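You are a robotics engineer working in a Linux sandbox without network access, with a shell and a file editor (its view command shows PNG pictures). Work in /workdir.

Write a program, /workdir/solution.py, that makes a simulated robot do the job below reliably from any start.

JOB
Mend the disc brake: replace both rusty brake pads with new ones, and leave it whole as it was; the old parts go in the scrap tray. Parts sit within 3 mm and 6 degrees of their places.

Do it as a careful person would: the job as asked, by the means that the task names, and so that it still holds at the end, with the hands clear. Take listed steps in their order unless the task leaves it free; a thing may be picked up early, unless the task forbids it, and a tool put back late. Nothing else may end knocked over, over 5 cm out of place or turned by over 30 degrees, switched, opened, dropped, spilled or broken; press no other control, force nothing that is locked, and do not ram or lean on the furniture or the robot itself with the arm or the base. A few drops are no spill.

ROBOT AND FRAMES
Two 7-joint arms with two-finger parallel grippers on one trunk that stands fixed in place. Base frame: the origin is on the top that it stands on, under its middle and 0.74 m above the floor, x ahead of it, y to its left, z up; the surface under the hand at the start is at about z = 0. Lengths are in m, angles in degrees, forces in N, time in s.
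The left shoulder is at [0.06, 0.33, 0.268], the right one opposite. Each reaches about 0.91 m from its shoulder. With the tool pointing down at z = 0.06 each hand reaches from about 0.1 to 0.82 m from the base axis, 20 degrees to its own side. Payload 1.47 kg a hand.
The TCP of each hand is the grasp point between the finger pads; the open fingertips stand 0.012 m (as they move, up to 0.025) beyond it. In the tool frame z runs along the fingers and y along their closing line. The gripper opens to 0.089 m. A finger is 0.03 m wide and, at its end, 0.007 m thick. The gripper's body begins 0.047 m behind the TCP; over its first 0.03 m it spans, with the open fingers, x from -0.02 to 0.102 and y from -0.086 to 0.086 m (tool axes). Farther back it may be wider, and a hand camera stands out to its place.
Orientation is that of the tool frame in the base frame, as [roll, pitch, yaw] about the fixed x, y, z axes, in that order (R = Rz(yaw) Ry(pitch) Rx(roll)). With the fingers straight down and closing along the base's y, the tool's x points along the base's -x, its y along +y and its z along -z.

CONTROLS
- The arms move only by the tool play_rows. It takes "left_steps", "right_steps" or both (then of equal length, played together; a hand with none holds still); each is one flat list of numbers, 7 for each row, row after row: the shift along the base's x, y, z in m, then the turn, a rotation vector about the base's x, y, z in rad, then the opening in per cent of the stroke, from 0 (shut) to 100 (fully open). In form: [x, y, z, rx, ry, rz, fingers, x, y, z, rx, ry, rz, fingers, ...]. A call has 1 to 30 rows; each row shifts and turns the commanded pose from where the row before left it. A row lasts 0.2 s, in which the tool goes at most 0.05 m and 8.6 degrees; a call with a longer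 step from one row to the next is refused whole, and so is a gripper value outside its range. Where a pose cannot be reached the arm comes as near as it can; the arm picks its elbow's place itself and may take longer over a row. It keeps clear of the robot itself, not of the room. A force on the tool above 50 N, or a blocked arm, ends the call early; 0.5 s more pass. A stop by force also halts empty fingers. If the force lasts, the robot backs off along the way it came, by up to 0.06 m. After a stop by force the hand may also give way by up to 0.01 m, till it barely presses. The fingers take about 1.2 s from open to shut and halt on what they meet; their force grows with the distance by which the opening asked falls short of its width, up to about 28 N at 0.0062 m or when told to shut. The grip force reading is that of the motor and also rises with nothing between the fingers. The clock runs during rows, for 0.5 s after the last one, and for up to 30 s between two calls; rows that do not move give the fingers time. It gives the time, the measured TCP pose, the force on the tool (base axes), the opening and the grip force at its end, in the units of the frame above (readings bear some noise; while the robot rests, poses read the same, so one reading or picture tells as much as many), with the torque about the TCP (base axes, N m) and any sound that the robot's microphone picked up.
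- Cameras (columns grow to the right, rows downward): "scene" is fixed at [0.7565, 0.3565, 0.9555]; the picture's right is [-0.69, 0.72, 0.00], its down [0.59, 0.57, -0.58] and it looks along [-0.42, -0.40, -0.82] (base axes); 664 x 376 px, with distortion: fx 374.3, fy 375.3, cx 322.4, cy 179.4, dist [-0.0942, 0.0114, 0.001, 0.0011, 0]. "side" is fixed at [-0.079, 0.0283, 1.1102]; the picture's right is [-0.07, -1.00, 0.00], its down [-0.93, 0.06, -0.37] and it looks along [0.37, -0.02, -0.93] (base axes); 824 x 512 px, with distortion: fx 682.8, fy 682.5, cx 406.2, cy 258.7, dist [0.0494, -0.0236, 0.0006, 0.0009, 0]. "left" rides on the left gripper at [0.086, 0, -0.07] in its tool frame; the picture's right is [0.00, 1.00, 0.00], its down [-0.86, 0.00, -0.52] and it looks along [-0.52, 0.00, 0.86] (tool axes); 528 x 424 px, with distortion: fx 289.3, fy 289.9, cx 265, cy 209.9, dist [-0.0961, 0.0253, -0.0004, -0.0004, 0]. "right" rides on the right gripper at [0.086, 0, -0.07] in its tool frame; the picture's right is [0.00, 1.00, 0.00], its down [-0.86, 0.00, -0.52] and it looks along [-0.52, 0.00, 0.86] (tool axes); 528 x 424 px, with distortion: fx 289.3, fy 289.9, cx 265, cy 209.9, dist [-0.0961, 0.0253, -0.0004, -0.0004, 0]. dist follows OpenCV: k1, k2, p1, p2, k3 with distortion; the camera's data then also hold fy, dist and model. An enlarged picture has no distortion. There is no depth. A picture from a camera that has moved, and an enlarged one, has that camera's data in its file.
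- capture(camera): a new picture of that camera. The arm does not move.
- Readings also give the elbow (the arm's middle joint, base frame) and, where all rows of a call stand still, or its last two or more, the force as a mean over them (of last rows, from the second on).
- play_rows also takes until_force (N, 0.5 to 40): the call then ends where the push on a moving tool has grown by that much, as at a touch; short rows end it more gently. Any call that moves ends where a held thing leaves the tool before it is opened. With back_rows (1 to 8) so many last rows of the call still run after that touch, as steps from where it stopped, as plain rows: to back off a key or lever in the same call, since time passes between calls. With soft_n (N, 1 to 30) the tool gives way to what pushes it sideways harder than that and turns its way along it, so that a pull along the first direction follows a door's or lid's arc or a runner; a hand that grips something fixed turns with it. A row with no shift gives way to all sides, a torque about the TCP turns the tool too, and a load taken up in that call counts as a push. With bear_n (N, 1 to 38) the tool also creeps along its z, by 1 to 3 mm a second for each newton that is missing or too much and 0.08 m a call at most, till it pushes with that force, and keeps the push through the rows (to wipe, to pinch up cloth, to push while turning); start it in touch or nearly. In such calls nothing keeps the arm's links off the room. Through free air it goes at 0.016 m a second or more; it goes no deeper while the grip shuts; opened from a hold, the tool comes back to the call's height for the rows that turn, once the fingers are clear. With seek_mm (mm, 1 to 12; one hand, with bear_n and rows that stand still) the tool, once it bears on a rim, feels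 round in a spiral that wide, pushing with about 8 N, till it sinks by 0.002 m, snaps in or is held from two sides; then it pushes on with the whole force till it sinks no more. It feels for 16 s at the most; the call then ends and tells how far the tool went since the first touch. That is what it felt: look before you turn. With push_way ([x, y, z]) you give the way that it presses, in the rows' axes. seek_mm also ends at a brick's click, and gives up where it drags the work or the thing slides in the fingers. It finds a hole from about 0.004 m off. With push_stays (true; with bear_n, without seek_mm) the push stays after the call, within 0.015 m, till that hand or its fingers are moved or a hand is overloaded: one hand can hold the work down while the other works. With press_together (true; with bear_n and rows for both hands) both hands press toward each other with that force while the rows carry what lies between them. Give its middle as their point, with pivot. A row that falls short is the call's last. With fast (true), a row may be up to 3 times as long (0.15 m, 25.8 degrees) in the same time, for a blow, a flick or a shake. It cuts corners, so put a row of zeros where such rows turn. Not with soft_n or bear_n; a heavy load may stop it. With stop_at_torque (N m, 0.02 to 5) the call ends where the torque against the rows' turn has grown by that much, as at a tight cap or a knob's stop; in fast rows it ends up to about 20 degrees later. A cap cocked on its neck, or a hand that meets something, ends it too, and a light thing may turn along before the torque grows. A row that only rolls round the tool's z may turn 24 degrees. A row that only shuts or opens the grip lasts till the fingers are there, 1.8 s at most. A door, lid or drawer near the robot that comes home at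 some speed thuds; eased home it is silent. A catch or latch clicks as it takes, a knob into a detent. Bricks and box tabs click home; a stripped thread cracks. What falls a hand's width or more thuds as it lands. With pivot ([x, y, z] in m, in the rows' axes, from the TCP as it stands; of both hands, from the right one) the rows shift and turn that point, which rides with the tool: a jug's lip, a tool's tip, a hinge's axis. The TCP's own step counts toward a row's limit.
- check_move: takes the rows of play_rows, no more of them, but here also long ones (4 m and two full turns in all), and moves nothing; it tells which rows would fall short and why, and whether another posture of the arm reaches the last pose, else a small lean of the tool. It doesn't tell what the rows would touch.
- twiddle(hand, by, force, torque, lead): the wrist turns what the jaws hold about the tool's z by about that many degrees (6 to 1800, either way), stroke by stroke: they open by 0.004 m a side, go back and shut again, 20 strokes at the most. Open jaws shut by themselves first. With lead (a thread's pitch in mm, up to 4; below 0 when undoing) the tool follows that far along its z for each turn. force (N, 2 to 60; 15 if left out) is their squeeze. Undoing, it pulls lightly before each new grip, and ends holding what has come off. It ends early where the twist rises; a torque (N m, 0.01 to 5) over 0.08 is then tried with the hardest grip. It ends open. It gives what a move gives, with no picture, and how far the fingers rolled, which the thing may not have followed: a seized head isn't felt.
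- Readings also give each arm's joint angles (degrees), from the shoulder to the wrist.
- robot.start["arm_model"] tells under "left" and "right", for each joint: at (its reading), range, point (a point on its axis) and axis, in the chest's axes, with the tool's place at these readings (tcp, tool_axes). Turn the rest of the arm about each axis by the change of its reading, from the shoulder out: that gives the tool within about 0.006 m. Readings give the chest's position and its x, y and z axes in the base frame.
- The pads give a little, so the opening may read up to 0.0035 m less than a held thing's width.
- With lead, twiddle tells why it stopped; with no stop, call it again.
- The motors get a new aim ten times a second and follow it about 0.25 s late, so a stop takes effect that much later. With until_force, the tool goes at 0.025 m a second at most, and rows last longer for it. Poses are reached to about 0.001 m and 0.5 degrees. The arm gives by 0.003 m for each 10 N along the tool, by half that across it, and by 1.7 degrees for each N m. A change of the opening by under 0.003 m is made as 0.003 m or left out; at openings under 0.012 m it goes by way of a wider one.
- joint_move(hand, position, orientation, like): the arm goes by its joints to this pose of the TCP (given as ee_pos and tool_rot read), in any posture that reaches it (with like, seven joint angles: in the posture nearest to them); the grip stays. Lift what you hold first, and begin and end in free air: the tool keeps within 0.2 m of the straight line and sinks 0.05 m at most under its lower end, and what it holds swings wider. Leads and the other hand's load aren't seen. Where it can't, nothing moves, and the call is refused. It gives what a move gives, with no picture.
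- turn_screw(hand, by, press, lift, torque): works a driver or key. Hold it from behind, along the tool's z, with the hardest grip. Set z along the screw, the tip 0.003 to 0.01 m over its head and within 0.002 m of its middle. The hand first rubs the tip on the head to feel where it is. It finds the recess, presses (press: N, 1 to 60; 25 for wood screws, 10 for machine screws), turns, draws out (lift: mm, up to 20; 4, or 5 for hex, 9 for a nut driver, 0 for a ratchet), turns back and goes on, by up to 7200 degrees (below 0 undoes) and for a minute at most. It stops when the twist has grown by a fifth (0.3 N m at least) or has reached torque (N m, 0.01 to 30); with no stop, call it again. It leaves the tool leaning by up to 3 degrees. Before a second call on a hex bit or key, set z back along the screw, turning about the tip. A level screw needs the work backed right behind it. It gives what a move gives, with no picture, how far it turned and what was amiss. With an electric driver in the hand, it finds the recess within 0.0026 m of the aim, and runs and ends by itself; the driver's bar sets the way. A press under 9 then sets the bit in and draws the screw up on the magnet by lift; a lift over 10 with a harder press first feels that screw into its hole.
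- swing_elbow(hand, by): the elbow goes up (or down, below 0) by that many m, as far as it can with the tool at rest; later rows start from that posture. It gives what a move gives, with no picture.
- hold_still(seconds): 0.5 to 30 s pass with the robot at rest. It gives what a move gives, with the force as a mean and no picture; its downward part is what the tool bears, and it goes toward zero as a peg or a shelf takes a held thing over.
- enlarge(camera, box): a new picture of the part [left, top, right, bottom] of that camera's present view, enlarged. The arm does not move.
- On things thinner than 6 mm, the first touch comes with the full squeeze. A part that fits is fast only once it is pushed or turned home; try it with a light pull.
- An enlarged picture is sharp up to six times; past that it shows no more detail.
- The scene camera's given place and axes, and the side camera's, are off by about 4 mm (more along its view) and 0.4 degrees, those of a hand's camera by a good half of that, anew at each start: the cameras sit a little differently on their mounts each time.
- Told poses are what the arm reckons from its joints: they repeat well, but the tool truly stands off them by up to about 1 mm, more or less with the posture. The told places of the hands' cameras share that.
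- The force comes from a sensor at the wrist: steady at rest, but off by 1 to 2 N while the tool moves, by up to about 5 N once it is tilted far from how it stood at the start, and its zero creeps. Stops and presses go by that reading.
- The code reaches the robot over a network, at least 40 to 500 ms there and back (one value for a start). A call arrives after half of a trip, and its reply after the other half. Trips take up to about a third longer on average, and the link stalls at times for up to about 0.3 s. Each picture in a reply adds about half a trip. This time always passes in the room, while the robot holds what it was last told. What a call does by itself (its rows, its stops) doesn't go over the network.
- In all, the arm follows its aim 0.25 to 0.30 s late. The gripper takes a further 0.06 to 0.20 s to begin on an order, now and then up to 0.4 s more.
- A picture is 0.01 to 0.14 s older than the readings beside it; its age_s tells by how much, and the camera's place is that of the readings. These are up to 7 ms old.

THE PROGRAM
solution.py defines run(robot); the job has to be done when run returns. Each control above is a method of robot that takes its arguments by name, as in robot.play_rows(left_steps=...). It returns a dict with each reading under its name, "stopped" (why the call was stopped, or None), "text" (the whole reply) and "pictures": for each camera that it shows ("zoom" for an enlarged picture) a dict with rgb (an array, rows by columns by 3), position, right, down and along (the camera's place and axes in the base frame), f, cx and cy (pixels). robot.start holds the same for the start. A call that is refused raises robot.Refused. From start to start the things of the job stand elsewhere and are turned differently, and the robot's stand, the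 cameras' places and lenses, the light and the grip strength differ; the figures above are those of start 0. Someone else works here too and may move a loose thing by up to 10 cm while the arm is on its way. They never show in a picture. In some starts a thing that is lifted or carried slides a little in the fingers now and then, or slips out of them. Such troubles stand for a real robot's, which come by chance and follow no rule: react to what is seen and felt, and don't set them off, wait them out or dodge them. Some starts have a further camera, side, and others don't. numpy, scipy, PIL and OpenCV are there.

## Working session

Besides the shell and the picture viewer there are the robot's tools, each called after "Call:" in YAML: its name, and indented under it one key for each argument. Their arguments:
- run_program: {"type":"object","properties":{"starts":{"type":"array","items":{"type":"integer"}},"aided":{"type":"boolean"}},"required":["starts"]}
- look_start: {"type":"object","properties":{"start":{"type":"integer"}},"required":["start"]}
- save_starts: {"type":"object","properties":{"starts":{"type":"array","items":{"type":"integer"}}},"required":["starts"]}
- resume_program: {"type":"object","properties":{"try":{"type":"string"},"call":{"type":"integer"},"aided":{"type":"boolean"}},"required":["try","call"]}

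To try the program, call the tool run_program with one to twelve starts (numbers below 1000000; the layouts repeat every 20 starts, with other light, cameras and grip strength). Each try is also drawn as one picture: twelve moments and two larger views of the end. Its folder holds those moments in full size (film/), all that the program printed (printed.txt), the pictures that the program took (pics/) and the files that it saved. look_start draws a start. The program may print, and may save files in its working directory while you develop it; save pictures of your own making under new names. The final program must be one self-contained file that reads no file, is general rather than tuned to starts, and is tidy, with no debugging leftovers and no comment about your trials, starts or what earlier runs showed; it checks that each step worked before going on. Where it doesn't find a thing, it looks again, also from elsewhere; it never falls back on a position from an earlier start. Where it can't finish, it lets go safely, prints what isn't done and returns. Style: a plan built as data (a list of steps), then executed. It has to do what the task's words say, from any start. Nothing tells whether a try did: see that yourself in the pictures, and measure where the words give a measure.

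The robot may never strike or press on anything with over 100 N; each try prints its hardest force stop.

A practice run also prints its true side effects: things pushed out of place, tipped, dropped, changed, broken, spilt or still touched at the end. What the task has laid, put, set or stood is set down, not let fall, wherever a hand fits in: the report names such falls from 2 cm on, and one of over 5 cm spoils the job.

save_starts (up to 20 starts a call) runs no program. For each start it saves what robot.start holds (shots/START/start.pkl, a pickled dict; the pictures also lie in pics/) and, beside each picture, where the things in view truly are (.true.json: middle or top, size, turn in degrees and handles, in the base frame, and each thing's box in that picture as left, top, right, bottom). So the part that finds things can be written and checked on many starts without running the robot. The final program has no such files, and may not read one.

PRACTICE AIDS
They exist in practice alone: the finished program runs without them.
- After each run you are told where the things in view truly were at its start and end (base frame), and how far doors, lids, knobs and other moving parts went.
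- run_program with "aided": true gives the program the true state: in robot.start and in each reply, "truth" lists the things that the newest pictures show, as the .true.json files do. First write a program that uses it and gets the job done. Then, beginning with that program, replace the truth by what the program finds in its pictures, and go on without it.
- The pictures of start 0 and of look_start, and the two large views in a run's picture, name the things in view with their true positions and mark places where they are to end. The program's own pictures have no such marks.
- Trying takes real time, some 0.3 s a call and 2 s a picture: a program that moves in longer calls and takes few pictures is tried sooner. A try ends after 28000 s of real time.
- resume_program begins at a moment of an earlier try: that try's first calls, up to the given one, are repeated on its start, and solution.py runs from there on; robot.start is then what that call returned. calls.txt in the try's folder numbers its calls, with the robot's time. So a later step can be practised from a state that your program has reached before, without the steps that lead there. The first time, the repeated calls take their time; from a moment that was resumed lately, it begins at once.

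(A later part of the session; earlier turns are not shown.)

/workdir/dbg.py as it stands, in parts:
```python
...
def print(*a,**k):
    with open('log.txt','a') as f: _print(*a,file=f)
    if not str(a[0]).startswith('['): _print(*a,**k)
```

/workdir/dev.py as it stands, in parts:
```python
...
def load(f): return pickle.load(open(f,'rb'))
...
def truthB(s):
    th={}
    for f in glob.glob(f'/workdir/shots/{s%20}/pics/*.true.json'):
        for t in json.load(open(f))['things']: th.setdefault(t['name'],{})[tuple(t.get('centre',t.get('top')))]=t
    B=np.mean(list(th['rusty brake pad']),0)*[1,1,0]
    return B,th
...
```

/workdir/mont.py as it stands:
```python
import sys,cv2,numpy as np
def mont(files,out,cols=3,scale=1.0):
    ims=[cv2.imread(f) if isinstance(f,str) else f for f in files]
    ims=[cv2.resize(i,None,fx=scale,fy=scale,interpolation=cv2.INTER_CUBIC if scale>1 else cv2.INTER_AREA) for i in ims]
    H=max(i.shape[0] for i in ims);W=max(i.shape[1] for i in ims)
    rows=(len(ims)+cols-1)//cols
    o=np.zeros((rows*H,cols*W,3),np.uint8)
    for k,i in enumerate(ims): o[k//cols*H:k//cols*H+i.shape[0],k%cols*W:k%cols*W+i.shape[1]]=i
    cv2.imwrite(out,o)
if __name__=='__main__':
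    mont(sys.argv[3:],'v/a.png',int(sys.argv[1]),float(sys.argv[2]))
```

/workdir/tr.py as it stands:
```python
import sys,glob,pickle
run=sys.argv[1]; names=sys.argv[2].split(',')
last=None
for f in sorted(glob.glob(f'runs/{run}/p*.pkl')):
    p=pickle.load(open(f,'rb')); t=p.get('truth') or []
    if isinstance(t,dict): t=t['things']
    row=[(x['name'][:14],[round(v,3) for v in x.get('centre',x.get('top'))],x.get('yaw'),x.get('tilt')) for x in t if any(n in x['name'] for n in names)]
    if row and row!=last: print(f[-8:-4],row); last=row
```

```bash
cd /workdir && for s in 3 4; do echo "--- $s"; grep -v "   find\|brake right\|brake left" runs/018_start$s/log.txt | cut -c1-230; done
```

```text
--- 3
[0 0s] == look round on the left
[3 2s] calibration left [0.3569 0.55   2.2674] 0.9567901234567902
[4 2s] == clear the left hand
[5 5s] == look round on the right
[8 8s] calibration right [-0.3354  3.2085  3.06  ] 0.9938271604938271
[9 8s] == loosen the right pin
[11 19s] pin in hole 0.0 [ 0.2  0.  -0.1 -0.   0.   0. ] 0.921875
[32 52s] worked 12 out 0.0278 mm/stroke [1.4 2.9 2.8 3.9] [14.5  0.7 -1. ]
[37 57s] pin in hole 0.028 [-28.    0.7  -0.1  -0.    0.    0. ] 0.7428571428571429
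[37 57s] == put the right pin in the dish
[39 59s] pin in hole 0.028 [-28.1   0.7  -0.1   0.    0.   -0. ] 0.7575757575757576
[56 83s] worked 8 out 0.046 mm/stroke [1.8 3.9] [ 8.8  0.5 -0.8]
[58 85s]    STOP stopped in row 3 (right hand): the force on the tool changed by as much as was asked; the commanded pose now l [([0.2275, -0.0031, 0.1604], [-8.7, -0.2, 1.1], 0.0133)]
put the right pin in the dish: the pin does not come out
[65 94s] in dish []
[65 94s] == put the right pin in the dish
[68 101s] pin in hole 0.038 [-39.3   0.5  -0.    0.    0.    0. ] 1.0
[79 116s] worked 3 out 0.048 mm/stroke [6.7] [-0.3 -0.1  1. ]
[82 120s] pin in hand [ 0.4 -0.6 -1.5 -0.  -0.9  0.4] [158.6  -4.4 146.1  -0.2  -0.4   0.2] 1.0
[87 126s] in dish []
[89 130s] pin in hand [ 0.1 -0.2 -0.1 -0.   0.3 -0.1] [ 200.4 -192.    50.8    0.2    3.   -90. ] 1.0
[93 136s]    STOP stopped in row 7 (right hand): the force on the tool changed by as much as was asked; the commanded pose now l [([0.2026, -0.1977, 0.03], [0.0, -0.1, -0.4], 0.0133)]
[94 137s] laid at [0.6 0.5 4.5 0.1 0.  0. ]
[101 143s] in dish [array([-48.9, -17.4,  11.2,  -0. ,   3. ,  -0.1])]
[101 143s] == loosen the left pin
[104 150s] pin in hole 0.0 [ 0.4  0.1 -0.   0.   0.  -0. ] 0.921875
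[127 186s] worked 14 out 0.0285 mm/stroke [1.1 1.4 3.1 3.9] [10.7 -0.5 -1.1]
[132 191s] pin in hole 0.030999999999999996 [-29.1   0.7  -0.1   0.    0.    0. ] 0.7428571428571429
[132 191s] == put the left pin in the dish
[134 193s] pin in hole 0.029999999999999995 [-29.    0.7  -0.1  -0.    0.   -0. ] 0.7272727272727273
[151 218s] worked 9 out 0.044 mm/stroke [1.2 2.3 2.7] [10.7  0.6  1. ]
[153 221s]    STOP stopped in row 3 (right hand): the force on the tool changed by as much as was asked; the commanded pose now l [([0.2323, 0.0531, 0.1614], [-2.3, -0.4, 0.4], 0.0133)]
put the left pin in the dish: the pin does not come out
[160 230s] in dish [array([-48.7, -16.9,  11.1,  -0. ,   3. ,  -0.2])]
[160 230s] == put the left pin in the dish
[163 237s] pin in hole 0.035 [-34.8   0.4   0.   -0.    0.    0. ] 0.9545454545454546
[177 256s] worked 5 out 0.0492 mm/stroke [1.2] [-0.3  0.   0.7]
[180 261s] pin in hand [ 1.3 -0.2 -1.3 -0.  -0.8  0.3] [161.1  52.5 146.9  -0.3  -0.1  -0. ] 1.0
[182 264s]    STOP stopped in row 7 (right hand): the held thing left the tool; the commanded pose is now the measured one [([0.1884, -0.0998, 0.2051], [-0.1, -0.4, -0.1], 0.0)]
[183 266s] LOST a pin [184.5 -97.1 191.1   0.3   6.3 -39.6] stopped in row 7 (right hand): the held thing left the tool; the commanded pose is now the measured one
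put the left pin in the dish: a pin slipped out of the fingers
[187 269s] in dish [array([-62.5,  88.5,  11.1,   0. ,   3. ,  -9.9]), array([-48.3, -17.2,  11. ,  -0. ,   3. ,  -0.1])]
[187 269s] == put the left pin in the dish
put the left pin in the dish: no retrieval yet
[194 281s] in dish [array([-61.9,  89.3,  11.1,   0. ,   3. , -10.3]), array([-48.3, -16.3,  11.1,  -0. ,   3. ,  -0.6])]
Not done: put the left pin in the dish; scrap the near rusty pad; scrap the far rusty pad; clear the right hand; fit the first new pad; fit the second new pad; clear the left hand; enter the left pin; press the left pin home; ente
--- 4
[0 0s] == look round on the left
[3 2s] calibration left [-1.1921 -1.0835 -1.2419] 0.8888888888888888
[4 2s] == clear the left hand
[5 4s] == look round on the right
[8 7s] calibration right [ 3.212  -0.4439 -0.1266] 0.9753086419753086
[9 7s] == loosen the right pin
[11 17s] pin in hole 0.0 [ 0.7  0.1  0.1 -0.   0.  -0. ] 1.0
[28 42s] worked 10 out 0.0285 mm/stroke [1.7 4.8 5. ] [10.2 -0.2  0.4]
[33 47s] pin in hole 0.031 [-32.    0.5  -0.1  -0.    0.    0. ] 0.7419354838709677
[33 47s] == put the right pin in the dish
[35 49s] pin in hole 0.030000000000000002 [-26.8   0.5  -0.1  -0.    0.    0. ] 0.7435897435897436
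[51 70s] worked 7 out 0.0511 mm/stroke [3. 4.] [-3.3 -2.7  1.1]
[54 75s] pin in hand [ 4.  -0.1 -0.9  0.  -0.5 -0.3] [215.2  47.5 146.9   0.2  -0.6  -0.5] 1.0
[59 80s] in dish []
[61 83s] pin in hand [ 0.6 -0.4 -0.2  0.   0.3  0.1] [ 251.2 -146.2   51.1   -0.1    3.   -89.8] 1.0
[63 87s]    STOP stopped in row 8 (right hand): the force on the tool changed by as much as was asked; the commanded pose now l [([0.2516, -0.1466, 0.03], [-0.2, -0.4, 0.4], 0.0133)]
[64 88s] laid at [-0.9  0.1  4.4 -0.1  0.1  0.2]
[71 94s] in dish [array([-47.5, -22.4,  11.2,   0. ,   3. ,   0.1])]
[71 94s] == loosen the left pin
[74 100s] pin in hole 0.0 [ 0.8  0.1 -0.1 -0.   0.   0. ] 0.953125
[94 129s] worked 11 out 0.0296 mm/stroke [1.  3.7 4.2] [ 7.5 -1.7  0.2]
[99 134s] pin in hole 0.034999999999999996 [-32.    0.5  -0.1   0.    0.   -0. ] 0.7575757575757576
[99 134s] == put the left pin in the dish
[101 135s] pin in hole 0.032999999999999995 [-31.9   0.5  -0.1  -0.    0.   -0. ] 0.7241379310344828
[116 156s] worked 7 out 0.0465 mm/stroke [1.6 2.7] [ 7.3 -0.8  1.3]
[118 158s]    STOP stopped in row 4 (right hand): the force on the tool changed by as much as was asked; the commanded pose now l [([0.2801, 0.1028, 0.162], [-3.6, -0.3, 0.2], 0.0133)]
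put the left pin in the dish: the pin does not come out
[125 166s] in dish [array([-48.2, -22.4,  11.1,  -0. ,   3. ,  -0. ])]
[125 166s] == put the left pin in the dish
[128 173s] pin in hole 0.039999999999999994 [-39.3   0.3  -0.    0.    0.   -0. ] 1.0
[140 187s] worked 3 out 0.0491 mm/stroke [7.4] [-0.2  0.2 -0.3]
[143 192s] pin in hand [-0.4 -0.2 -1.2 -0.  -0.3  0.2] [211.  102.1 147.1   0.1  -0.7  -0.1] 1.0
[148 198s] in dish [array([-47.7, -22.1,  11.2,   0. ,   3. ,   0. ])]
[150 201s] pin in hand [ 0.7  0.1  0.3  0.  -0.  -0.1] [ 285.  -145.7   51.    -0.3    3.1  -90. ] 1.0
[154 206s]    STOP stopped in row 8 (right hand): the force on the tool changed by as much as was asked; the commanded pose now l [([0.2855, -0.1503, 0.0299], [-3.5, -2.7, 12.9], 0.0133)]
[155 207s] laid at [-0.4 -0.4  5.1  0.1 -0.   0. ]
[162 212s] in dish [array([-48.1,  16.3,  11.1,  -0. ,   3. ,  -0.4]), array([-48.3, -21.5,  11.2,  -0. ,   3. ,  -0.1])]
[162 212s] == scrap the near rusty pad
[165 219s] rusty there 1.0
[180 241s] pad in hand [10.  -1.4 -0.1 -0.  -6.7 -0.4] [ 450.9 -213.9   84.3   -0.7   53.4  -85.1] 0.9738562091503268
[184 249s] laid 54.29624366882623 0.09420147039408876 [ 463.7 -321.3   35.1  179.9  -25.    95.4] [-0.3 -0.1  1.7]
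[190 254s] == scrap the far rusty pad
[193 260s] rusty there 1.0
[210 283s] pad in hand [-0.   0.6  0.6  0.2  0.3 -0.5] [ 451.7 -206.2   91.2    1.2  -59.6   94.9] 0.8928571428571429
[214 290s]    STOP stopped in row 5 (right hand): the force on the tool changed by as much as was asked; the commanded pose now l [([0.4575, -0.2644, 0.048], [-0.7, -0.1, -0.3], 0.0281)]
[215 291s] laid 59.754530059768 0.09304661419598877 [ 458.4 -263.6   48.  -180.   -24.9   95.6] [ 0.3 -0.7  0.3]
[221 297s] == clear the right hand
[223 301s] == fit the first new pad
[229 311s] racked pad True [ 356.2  335.5   10.7    0.    -0.7 -143.2] 0.9454545454545454
[243 333s] pad in hand [ 0.3 -0.3  0.1  0.5  0.2  0.3] [ 412.1   76.7  192.1    0.7    0.5 -179.7] 0.9142857142857143
[251 343s]    STOP stopped in row 12 (left hand): the force on the tool changed by as much as was asked; the commanded pose now l [([0.4103, 0.0751, 0.2022], [-0.8, 0.6, -2.1], 0.0281)]
[252 344s] pad down [-0.3 -0.   0.2 -0.2 -0.1 -0.1] [-0.8  0.5 -2.9]
[257 349s] pad seated near [ 0. -0.  0. -0.  0. -0.] 0.0 0.009978738
[257 349s] pad seated far [ 0.1  0.2  0.7  0.   0.1 -0.1] 0.9833333333333333 1.0
[257 349s] == fit the second new pad
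[261 356s] racked pad False [ 417.   381.1   11.     0.1   -0.7 -143.3] 0.9545454545454546
[274 376s] pad in hand [-1.2  0.1 -0.7 -0.4  0.7  0.1] [366.4  76.6 191.1   0.    0.1   0.3] 0.9271523178807947
[281 385s]    STOP stopped in row 13 (left hand): the force on the tool changed by as much as was asked; the commanded pose now l [([0.3639, 0.0756, 0.2023], [-0.7, 0.2, -2.2], 0.0281)]
[282 386s] pad down [ 0.4  0.2  0.4 -0.2  0.2 -0.1] [-0.6  0.4 -2.7]
[286 390s] pad seated near [-1.   0.2  1.8 -0.1 -0.3 -0.1] 0.8666666666666667 1.0
[286 390s] pad seated far [ 0.   0.2  0.5  0.   0.1 -0.1] 0.9833333333333333 1.0
[286 390s] == clear the left hand
[287 392s] == enter the left pin
[291 396s] in dish [array([-48.1, -21.8,  11.2,   0. ,   3. ,   0. ]), array([-47.9,  15.4,  11.1,   0. ,   3. ,   0. ])]
[301 413s]    STOP stopped in row 1 (right hand): the held thing left the tool; the commanded pose is now the measured one [([0.2204, 0.101, 0.1668], [-0.3, 0.3, 0.1], 0.0)]
[302 414s] LOST a pin [215.7 100.6 147.6  -0.3  -0.3   0. ] stopped in row 1 (right hand): the held thing left the tool; the commanded pose is now the measured one
enter the left pin: a pin slipped out of the fingers
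[304 416s] == enter the left pin
[308 421s] in dish [array([-47.5,  15.4,  11.2,   0. ,   3. ,   0. ])]
[321 439s] pin in hand [ 0.  -0.4 -0.7 -0.   2.3 -0.2] [214.3 100.9 148.5  -0.1   2.5   0.3] 1.0
[325 444s] entered 0 0 0.07093255362626488 [-0.1 -0.1 -0.6]
[333 457s] worked 8 out 0.0262 mm/stroke [4.7 2.8] [-8.7  1.4 -0.9]
[338 463s] pin in hole 0.034999999999999996 [-32.1  -0.5  -0.1  -0.    0.    0. ] 0.75
[338 463s] == press the left pin home
[340 464s] pin in hole 0.034999999999999996 [-32.3  -0.5  -0.1   0.    0.    0. ] 0.7272727272727273
[346 478s] pressed [-0.5  1.2  0.6  0.6  0.6 -0.9] [-26.8  -8.6   9.1]
[350 482s] pin in hole 0.0 [ 0.8 -0.5 -0.1 -0.   0.   0. ] 0.96875
[350 482s] == enter the right pin
[354 488s] in dish []
enter the right pin: no retrieval yet
[357 494s] == enter the right pin
[361 500s] in dish []
enter the right pin: no retrieval yet
[364 506s] == enter the right pin
[368 511s] in dish []
enter the right pin: no retrieval yet
Not done: enter the right pin; press the right pin home; clear the right hand
```

```bash
cd /workdir && for s in 0 2; do echo "--- $s"; grep "worked\|pressed\|pin in hole\|seated\|rusty there\|in hand\|laid \|entered" runs/018_start$s/log.txt | cut -c1-170; done
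```

```text
--- 0
[11 16s] pin in hole 0.0 [ 0.7  0.1 -0.  -0.   0.  -0. ] 0.953125
[27 38s] worked 7 out 0.0285 mm/stroke [3.5 5.9] [ 8.9 -0.8 -0.8]
[33 44s] pin in hole 0.033 [-28.4   0.2  -0.1   0.    0.    0. ] 0.926829268292683
[35 45s] pin in hole 0.034 [-28.3   0.2  -0.1   0.    0.   -0. ] 1.0
[48 62s] worked 5 out 0.046 mm/stroke [2.7] [ 0.1  0.  -0.5]
[51 66s] pin in hand [-0.4  0.5 -0.5  0.   0.   0. ] [ 211.5 -104.2  148.7   -0.     0.1    0.4] 1.0
[58 76s] pin in hand [ 0.5 -0.   0.   0.   0.8  0.2] [ 252.6 -295.6   52.5   -0.2    3.8  -89.1] 1.0
[63 83s] laid at [-0.5  0.6  5.8  0.4 -0.  -0.3]
[73 95s] pin in hole 0.001 [ 0.7  0.   0.   0.   0.  -0. ] 0.984375
[89 119s] worked 10 out 0.0287 mm/stroke [1.7 3.9 6. ] [9.6 1.4 0.7]
[94 124s] pin in hole 0.034999999999999996 [-34.1   0.6  -0.1   0.    0.   -0. ] 0.7
[96 126s] pin in hole 0.034 [-33.9   0.6  -0.1  -0.    0.    0. ] 0.7333333333333333
[110 144s] worked 6 out 0.0488 mm/stroke [2.1 5.7] [4.5 1.  0. ]
[113 148s] pin in hand [ 6.5  0.1 -0.1  0.   0.5  0.5] [218.6 -47.6 149.1   0.2   0.3   0.2] 1.0
[120 159s] pin in hand [ 0.5 -0.2 -0.1  0.   1.5  0. ] [ 286.5 -294.5   51.7   -0.2    4.5  -90.1] 1.0
[125 165s] laid at [-0.4 -0.5  5.3  0.1 -0.1 -0.2]
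[135 177s] rusty there 1.0
[152 200s] pad in hand [12.3  0.2 -1.  -0.1 -8.3 -0.1] [ 436.7 -326.8   79.7   -0.    51.6  -95.5] 0.9867549668874173
[157 208s] laid 52.425086349593 0.0954656850601702 [ 431.1 -440.4   34.9 -180.   -25.3   85.7] [0.1 1.5 2. ]
[166 220s] rusty there 1.0
[183 242s] pad in hand [-18.2   1.2   3.3   0.   13.7   0. ] [ 437.8 -330.8   77.2   -0.5  -46.3   84.9] 0.8785714285714286
[189 252s] laid 48.2354800142338 0.092374177943471 [ 435.  -377.    47.9  180.   -24.5   86. ] [ 0.6  0.4 -1.7]
[215 291s] pad in hand [-0.6 -0.5  0.1  0.4  1.   0.2] [412.4 -73.8 193.3   0.7   0.9 180. ] 0.9214285714285714
[228 305s] pad seated near [ 0.  0.  0. -0.  0.  0.] 0.0 0.00798497
[228 305s] pad seated far [-0.4  0.7 -0.3  0.1 -0.  -0. ] 0.9833333333333333 1.0
[247 332s] pad in hand [-0.2  0.5  0.3 -0.3  0.3 -0.2] [366.8 -73.6 192.5  -0.3   0.5  -0.2] 0.8874172185430463
[259 345s] pad seated near [-1.6 -0.6  2.3 -0.1 -0.5 -0.2] 0.8666666666666667 1.0
[259 345s] pad seated far [-0.5  0.7 -0.4  0.1 -0.  -0.3] 0.9833333333333333 1.0
[279 371s] pin in hand [ 0.8 -0.6 -0.9 -0.  -0.1  0.1] [215.2 -48.8 147.9   0.    0.    0.2] 1.0
[283 376s] entered 0 0 0.07275668512948508 [-0.8  0.6 -2.1]
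[290 387s] worked 7 out 0.0259 mm/stroke [3.4 3.9] [-11.3  -2.7  -1. ]
[295 393s] pin in hole 0.032999999999999995 [-33.4  -0.3  -0.1   0.    0.    0. ] 0.8
[297 394s] pin in hole 0.031 [-28.4  -0.4  -0.1  -0.    0.    0. ] 0.75
[303 407s] pressed [-0.4  0.2 -0.1  0.7  0.9 -0.7] [-31.4  -5.3   7.2]
[307 412s] pin in hole 0.0 [ 0.5 -0.4 -0.1 -0.   0.  -0. ] 0.96875
[322 436s] pin in hand [ 0.1 -0.4 -0.3 -0.  -0.   0.1] [ 215.8 -104.1  148.6    0.2    0.2    0.3] 1.0
[325 440s] entered 0 0 0.07190320066312672 [-0.4  0.  -1.3]
[331 449s] worked 6 out 0.0266 mm/stroke [3.4 3.6] [-7.1  2.2  3.1]
[336 455s] pin in hole 0.03599999999999999 [-36.8  -0.4  -0.1  -0.    0.   -0. ] 0.7037037037037037
[338 456s] pin in hole 0.034999999999999996 [-33.1  -0.3  -0.1   0.    0.   -0. ] 0.71875
[344 469s] pressed [ 0.4  1.7  0.4  0.2  0.4 -0.5] [-1.6  0.4  0. ]
[348 473s] pin in hole 0.0 [ 0.5 -0.1  0.   0.   0.  -0. ] 1.0
--- 2
[11 17s] pin in hole 0.0 [ 0.9  0.1 -0.1  0.   0.  -0. ] 0.9375
[33 52s] worked 14 out 0.0294 mm/stroke [1.3 2.3 2.4 3.5] [ 9.6  0.6 -0.4]
[38 57s] pin in hole 0.029 [-26.2   0.4  -0.1   0.    0.    0. ] 0.7368421052631579
[40 58s] pin in hole 0.029 [-26.6   0.3  -0.1  -0.    0.   -0. ] 0.75
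[57 82s] worked 8 out 0.046 mm/stroke [1.7 3. ] [ 4.4 -0.2 -0.3]
[60 87s] pin in hand [ 4.7 -0.4 -0.7  0.  -0.7 -0.2] [214.9  -2.5 147.9   0.1  -0.5   0.1] 1.0
[67 96s] pin in hand [-0.1  0.1  0.   0.   4.1  0.2] [ 251.5 -194.7   51.6   -0.     7.1  -90. ] 1.0
[72 102s] laid at [-0.5  0.3  4.1 -0.1  0.1  0. ]
[82 115s] pin in hole 0.0 [ 0.8  0.1 -0.1  0.   0.  -0. ] 0.84375
[100 141s] worked 9 out 0.0294 mm/stroke [2.3 4.7 3.8] [ 9.  -0.3  0.8]
[105 146s] pin in hole 0.033 [-27.    0.6  -0.1   0.    0.    0. ] 0.972972972972973
[107 148s] pin in hole 0.033 [-27.    0.5  -0.1  -0.    0.    0. ] 0.9743589743589743
[122 168s] worked 6 out 0.0449 mm/stroke [1.8 8.7] [1.9 0.3 0. ]
[125 173s] pin in hand [ 1.1 -0.4 -0.7 -0.  -0.2  0. ] [213.4  52.7 148.2   0.   -0.2   0.2] 1.0
[132 182s] pin in hand [ 0.1 -0.  -0.7  0.   0.2  0. ] [ 287.5 -194.9   51.7   -0.1    3.4  -90.3] 1.0
[137 189s] laid at [-0.2 -0.2  4.6  0.2 -0.1 -0.2]
[147 202s] rusty there 1.0
[164 227s] pad in hand [ 6.4 -1.   0.5 -0.2 -4.8  0.1] [ 484.6 -240.8   85.9   -0.2   55.4  -93.5] 0.9803921568627451
[168 235s] laid 56.048114807674814 0.09327403541699741 [ 474.  -351.5   35.3  180.   -25.6   86.3] [-2.  -0.1  1.6]
[177 246s] rusty there 1.0
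[191 267s] pad in hand [ 0.3  1.2 -0.3 -0.1  0.3  0.1] [ 481.4 -235.1   91.3   -0.4  -59.3   85.4] 0.8541666666666666
[196 277s] laid 60.097923507808666 0.09407587953638955 [ 478.6 -294.    48.2 -179.8  -25.    86.4] [-1.2  0.1 -0.4]
[225 321s] pad in hand [-0.6 -1.4  0.   0.3  0.7  0.3] [ 413.3   27.7  191.6    0.2    0.6 -179.6] 0.9214285714285714
[239 338s] pad seated near [ 0.  0.  0. -0.  0.  0.] 0.0 0.0
[239 338s] pad seated far [-0.8 -0.2 -0.5  0.1 -0.4 -0.1] 1.0 1.0
[256 365s] pad in hand [-3.9  0.8 -3.6  0.4  2.5 -0. ] [362.7  27.2 188.    0.5   2.7   0.4] 0.9205298013245033
[267 379s] pad seated near [-1.5  0.3  3.3 -0.3 -0.4  0.1] 0.75 1.0
[267 379s] pad seated far [-0.8 -0.1 -0.6  0.1 -0.4 -0.3] 1.0 1.0
[287 406s] pin in hand [ 0.2 -0.5 -0.5 -0.  -0.1  0.2] [214.9  52.1 148.2  -0.4  -0.3   0. ] 1.0
[291 411s] entered 0 0 0.07252846527915446 [-0.7 -0.5 -0.3]
[297 421s] worked 6 out 0.0279 mm/stroke [3.8 3.7] [-13.8  -0.2   0.2]
[302 426s] pin in hole 0.032 [-30.4   0.2  -0.1   0.    0.    0. ] 0.7272727272727273
[304 428s] pin in hole 0.033 [-30.7   0.1  -0.1   0.    0.   -0. ] 0.7272727272727273
[310 443s] pressed [-0.6  0.7  1.5  0.6  1.1 -0.9] [-30.8  -7.3   9.1]
[314 447s] pin in hole 0.0 [ 0.7 -0.4 -0.1 -0.   0.  -0. ] 0.90625
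[333 473s] pin in hand [ 0.9 -0.9 -0.5 -0.   2.7 -0.1] [216.7  -5.3 149.2  -0.    2.6   0. ] 1.0
[337 478s] entered 0 0 0.07213002057340762 [-0.6  0.5 -0.2]
[348 496s] worked 11 out 0.027 mm/stroke [4.7 0.9 2.3] [-11.1  -1.    1.3]
[353 502s] pin in hole 0.034 [-30.3  -0.2  -0.    0.    0.   -0. ] 0.9310344827586207
[355 504s] pin in hole 0.034999999999999996 [-30.3  -0.2  -0.1   0.    0.   -0. ] 0.967741935483871
[361 516s] pressed [ 0.2  0.8  0.4  0.5  0.9 -0.1] [-2.4  0.1  0.5]
[365 521s] pin in hole 0.0 [ 0.6  0.4 -0.1 -0.   0.  -0. ] 0.9375
```

```bash
cd /workdir && cat > t_a.py <<'EOF'
from dev import *
B,th=truthB(4)
for k in ('leaflet','brake cleaner can','brake fluid bottle'): print(list(th[k].values())[0])
ims=[load(f'runs/018_start{s}/p{n:03d}.pkl')['rgb'][:,:,::-1] for s,n in ((4,35),(4,286),(4,304),(3,187),(4,190),(4,221))]
mont(ims,'v/a.png',3,1.0)
EOF
ls runs/018_start4/p1[89]* runs/018_start4/p22*; python3 t_a.py; python3 tr.py 018_start4 retaining | tail -3
```

```text
runs/018_start4/p180.pkl
runs/018_start4/p190.pkl
runs/018_start4/p193.pkl
runs/018_start4/p221.pkl
runs/018_start4/p225.pkl
runs/018_start4/p227.pkl
runs/018_start4/p229.pkl
{'name': 'leaflet', 'centre': [0.666, 0.417, 0.133], 'size': [0.42, 0.193, 0.265], 'yaw': -85.0, 'tilt': 0, 'foot_top_z': [0.0, 0.265], 'box': [201, 222, 479, 420]}
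{'name': 'brake cleaner can', 'centre': [0.68, -0.395, 0.097], 'size': [0.066, 0.066, 0.194], 'yaw': -76.0, 'tilt': 0, 'foot_top_z': [0.0, 0.194]}
{'name': 'brake fluid bottle', 'centre': [0.71, -0.245, 0.109], 'size': [0.1, 0.056, 0.217], 'yaw': -98.0, 'tilt': 0, 'foot_top_z': [0.0, 0.217], 'box': [-8, 268, 49, 353]}
p321 [('retaining pin', [0.266, 0.102, 0.148], -90.0, 88), ('retaining pin', [0.313, 0.15, 0.013], 177.0, 78)]
p338 [('retaining pin', [0.348, 0.103, 0.15], -90.0, 90), ('retaining pin', [0.313, 0.15, 0.013], 177.0, 78)]
p350 [('retaining pin', [0.378, 0.103, 0.15], -89.0, 90), ('retaining pin', [0.313, 0.15, 0.013], 177.0, 78)]
```

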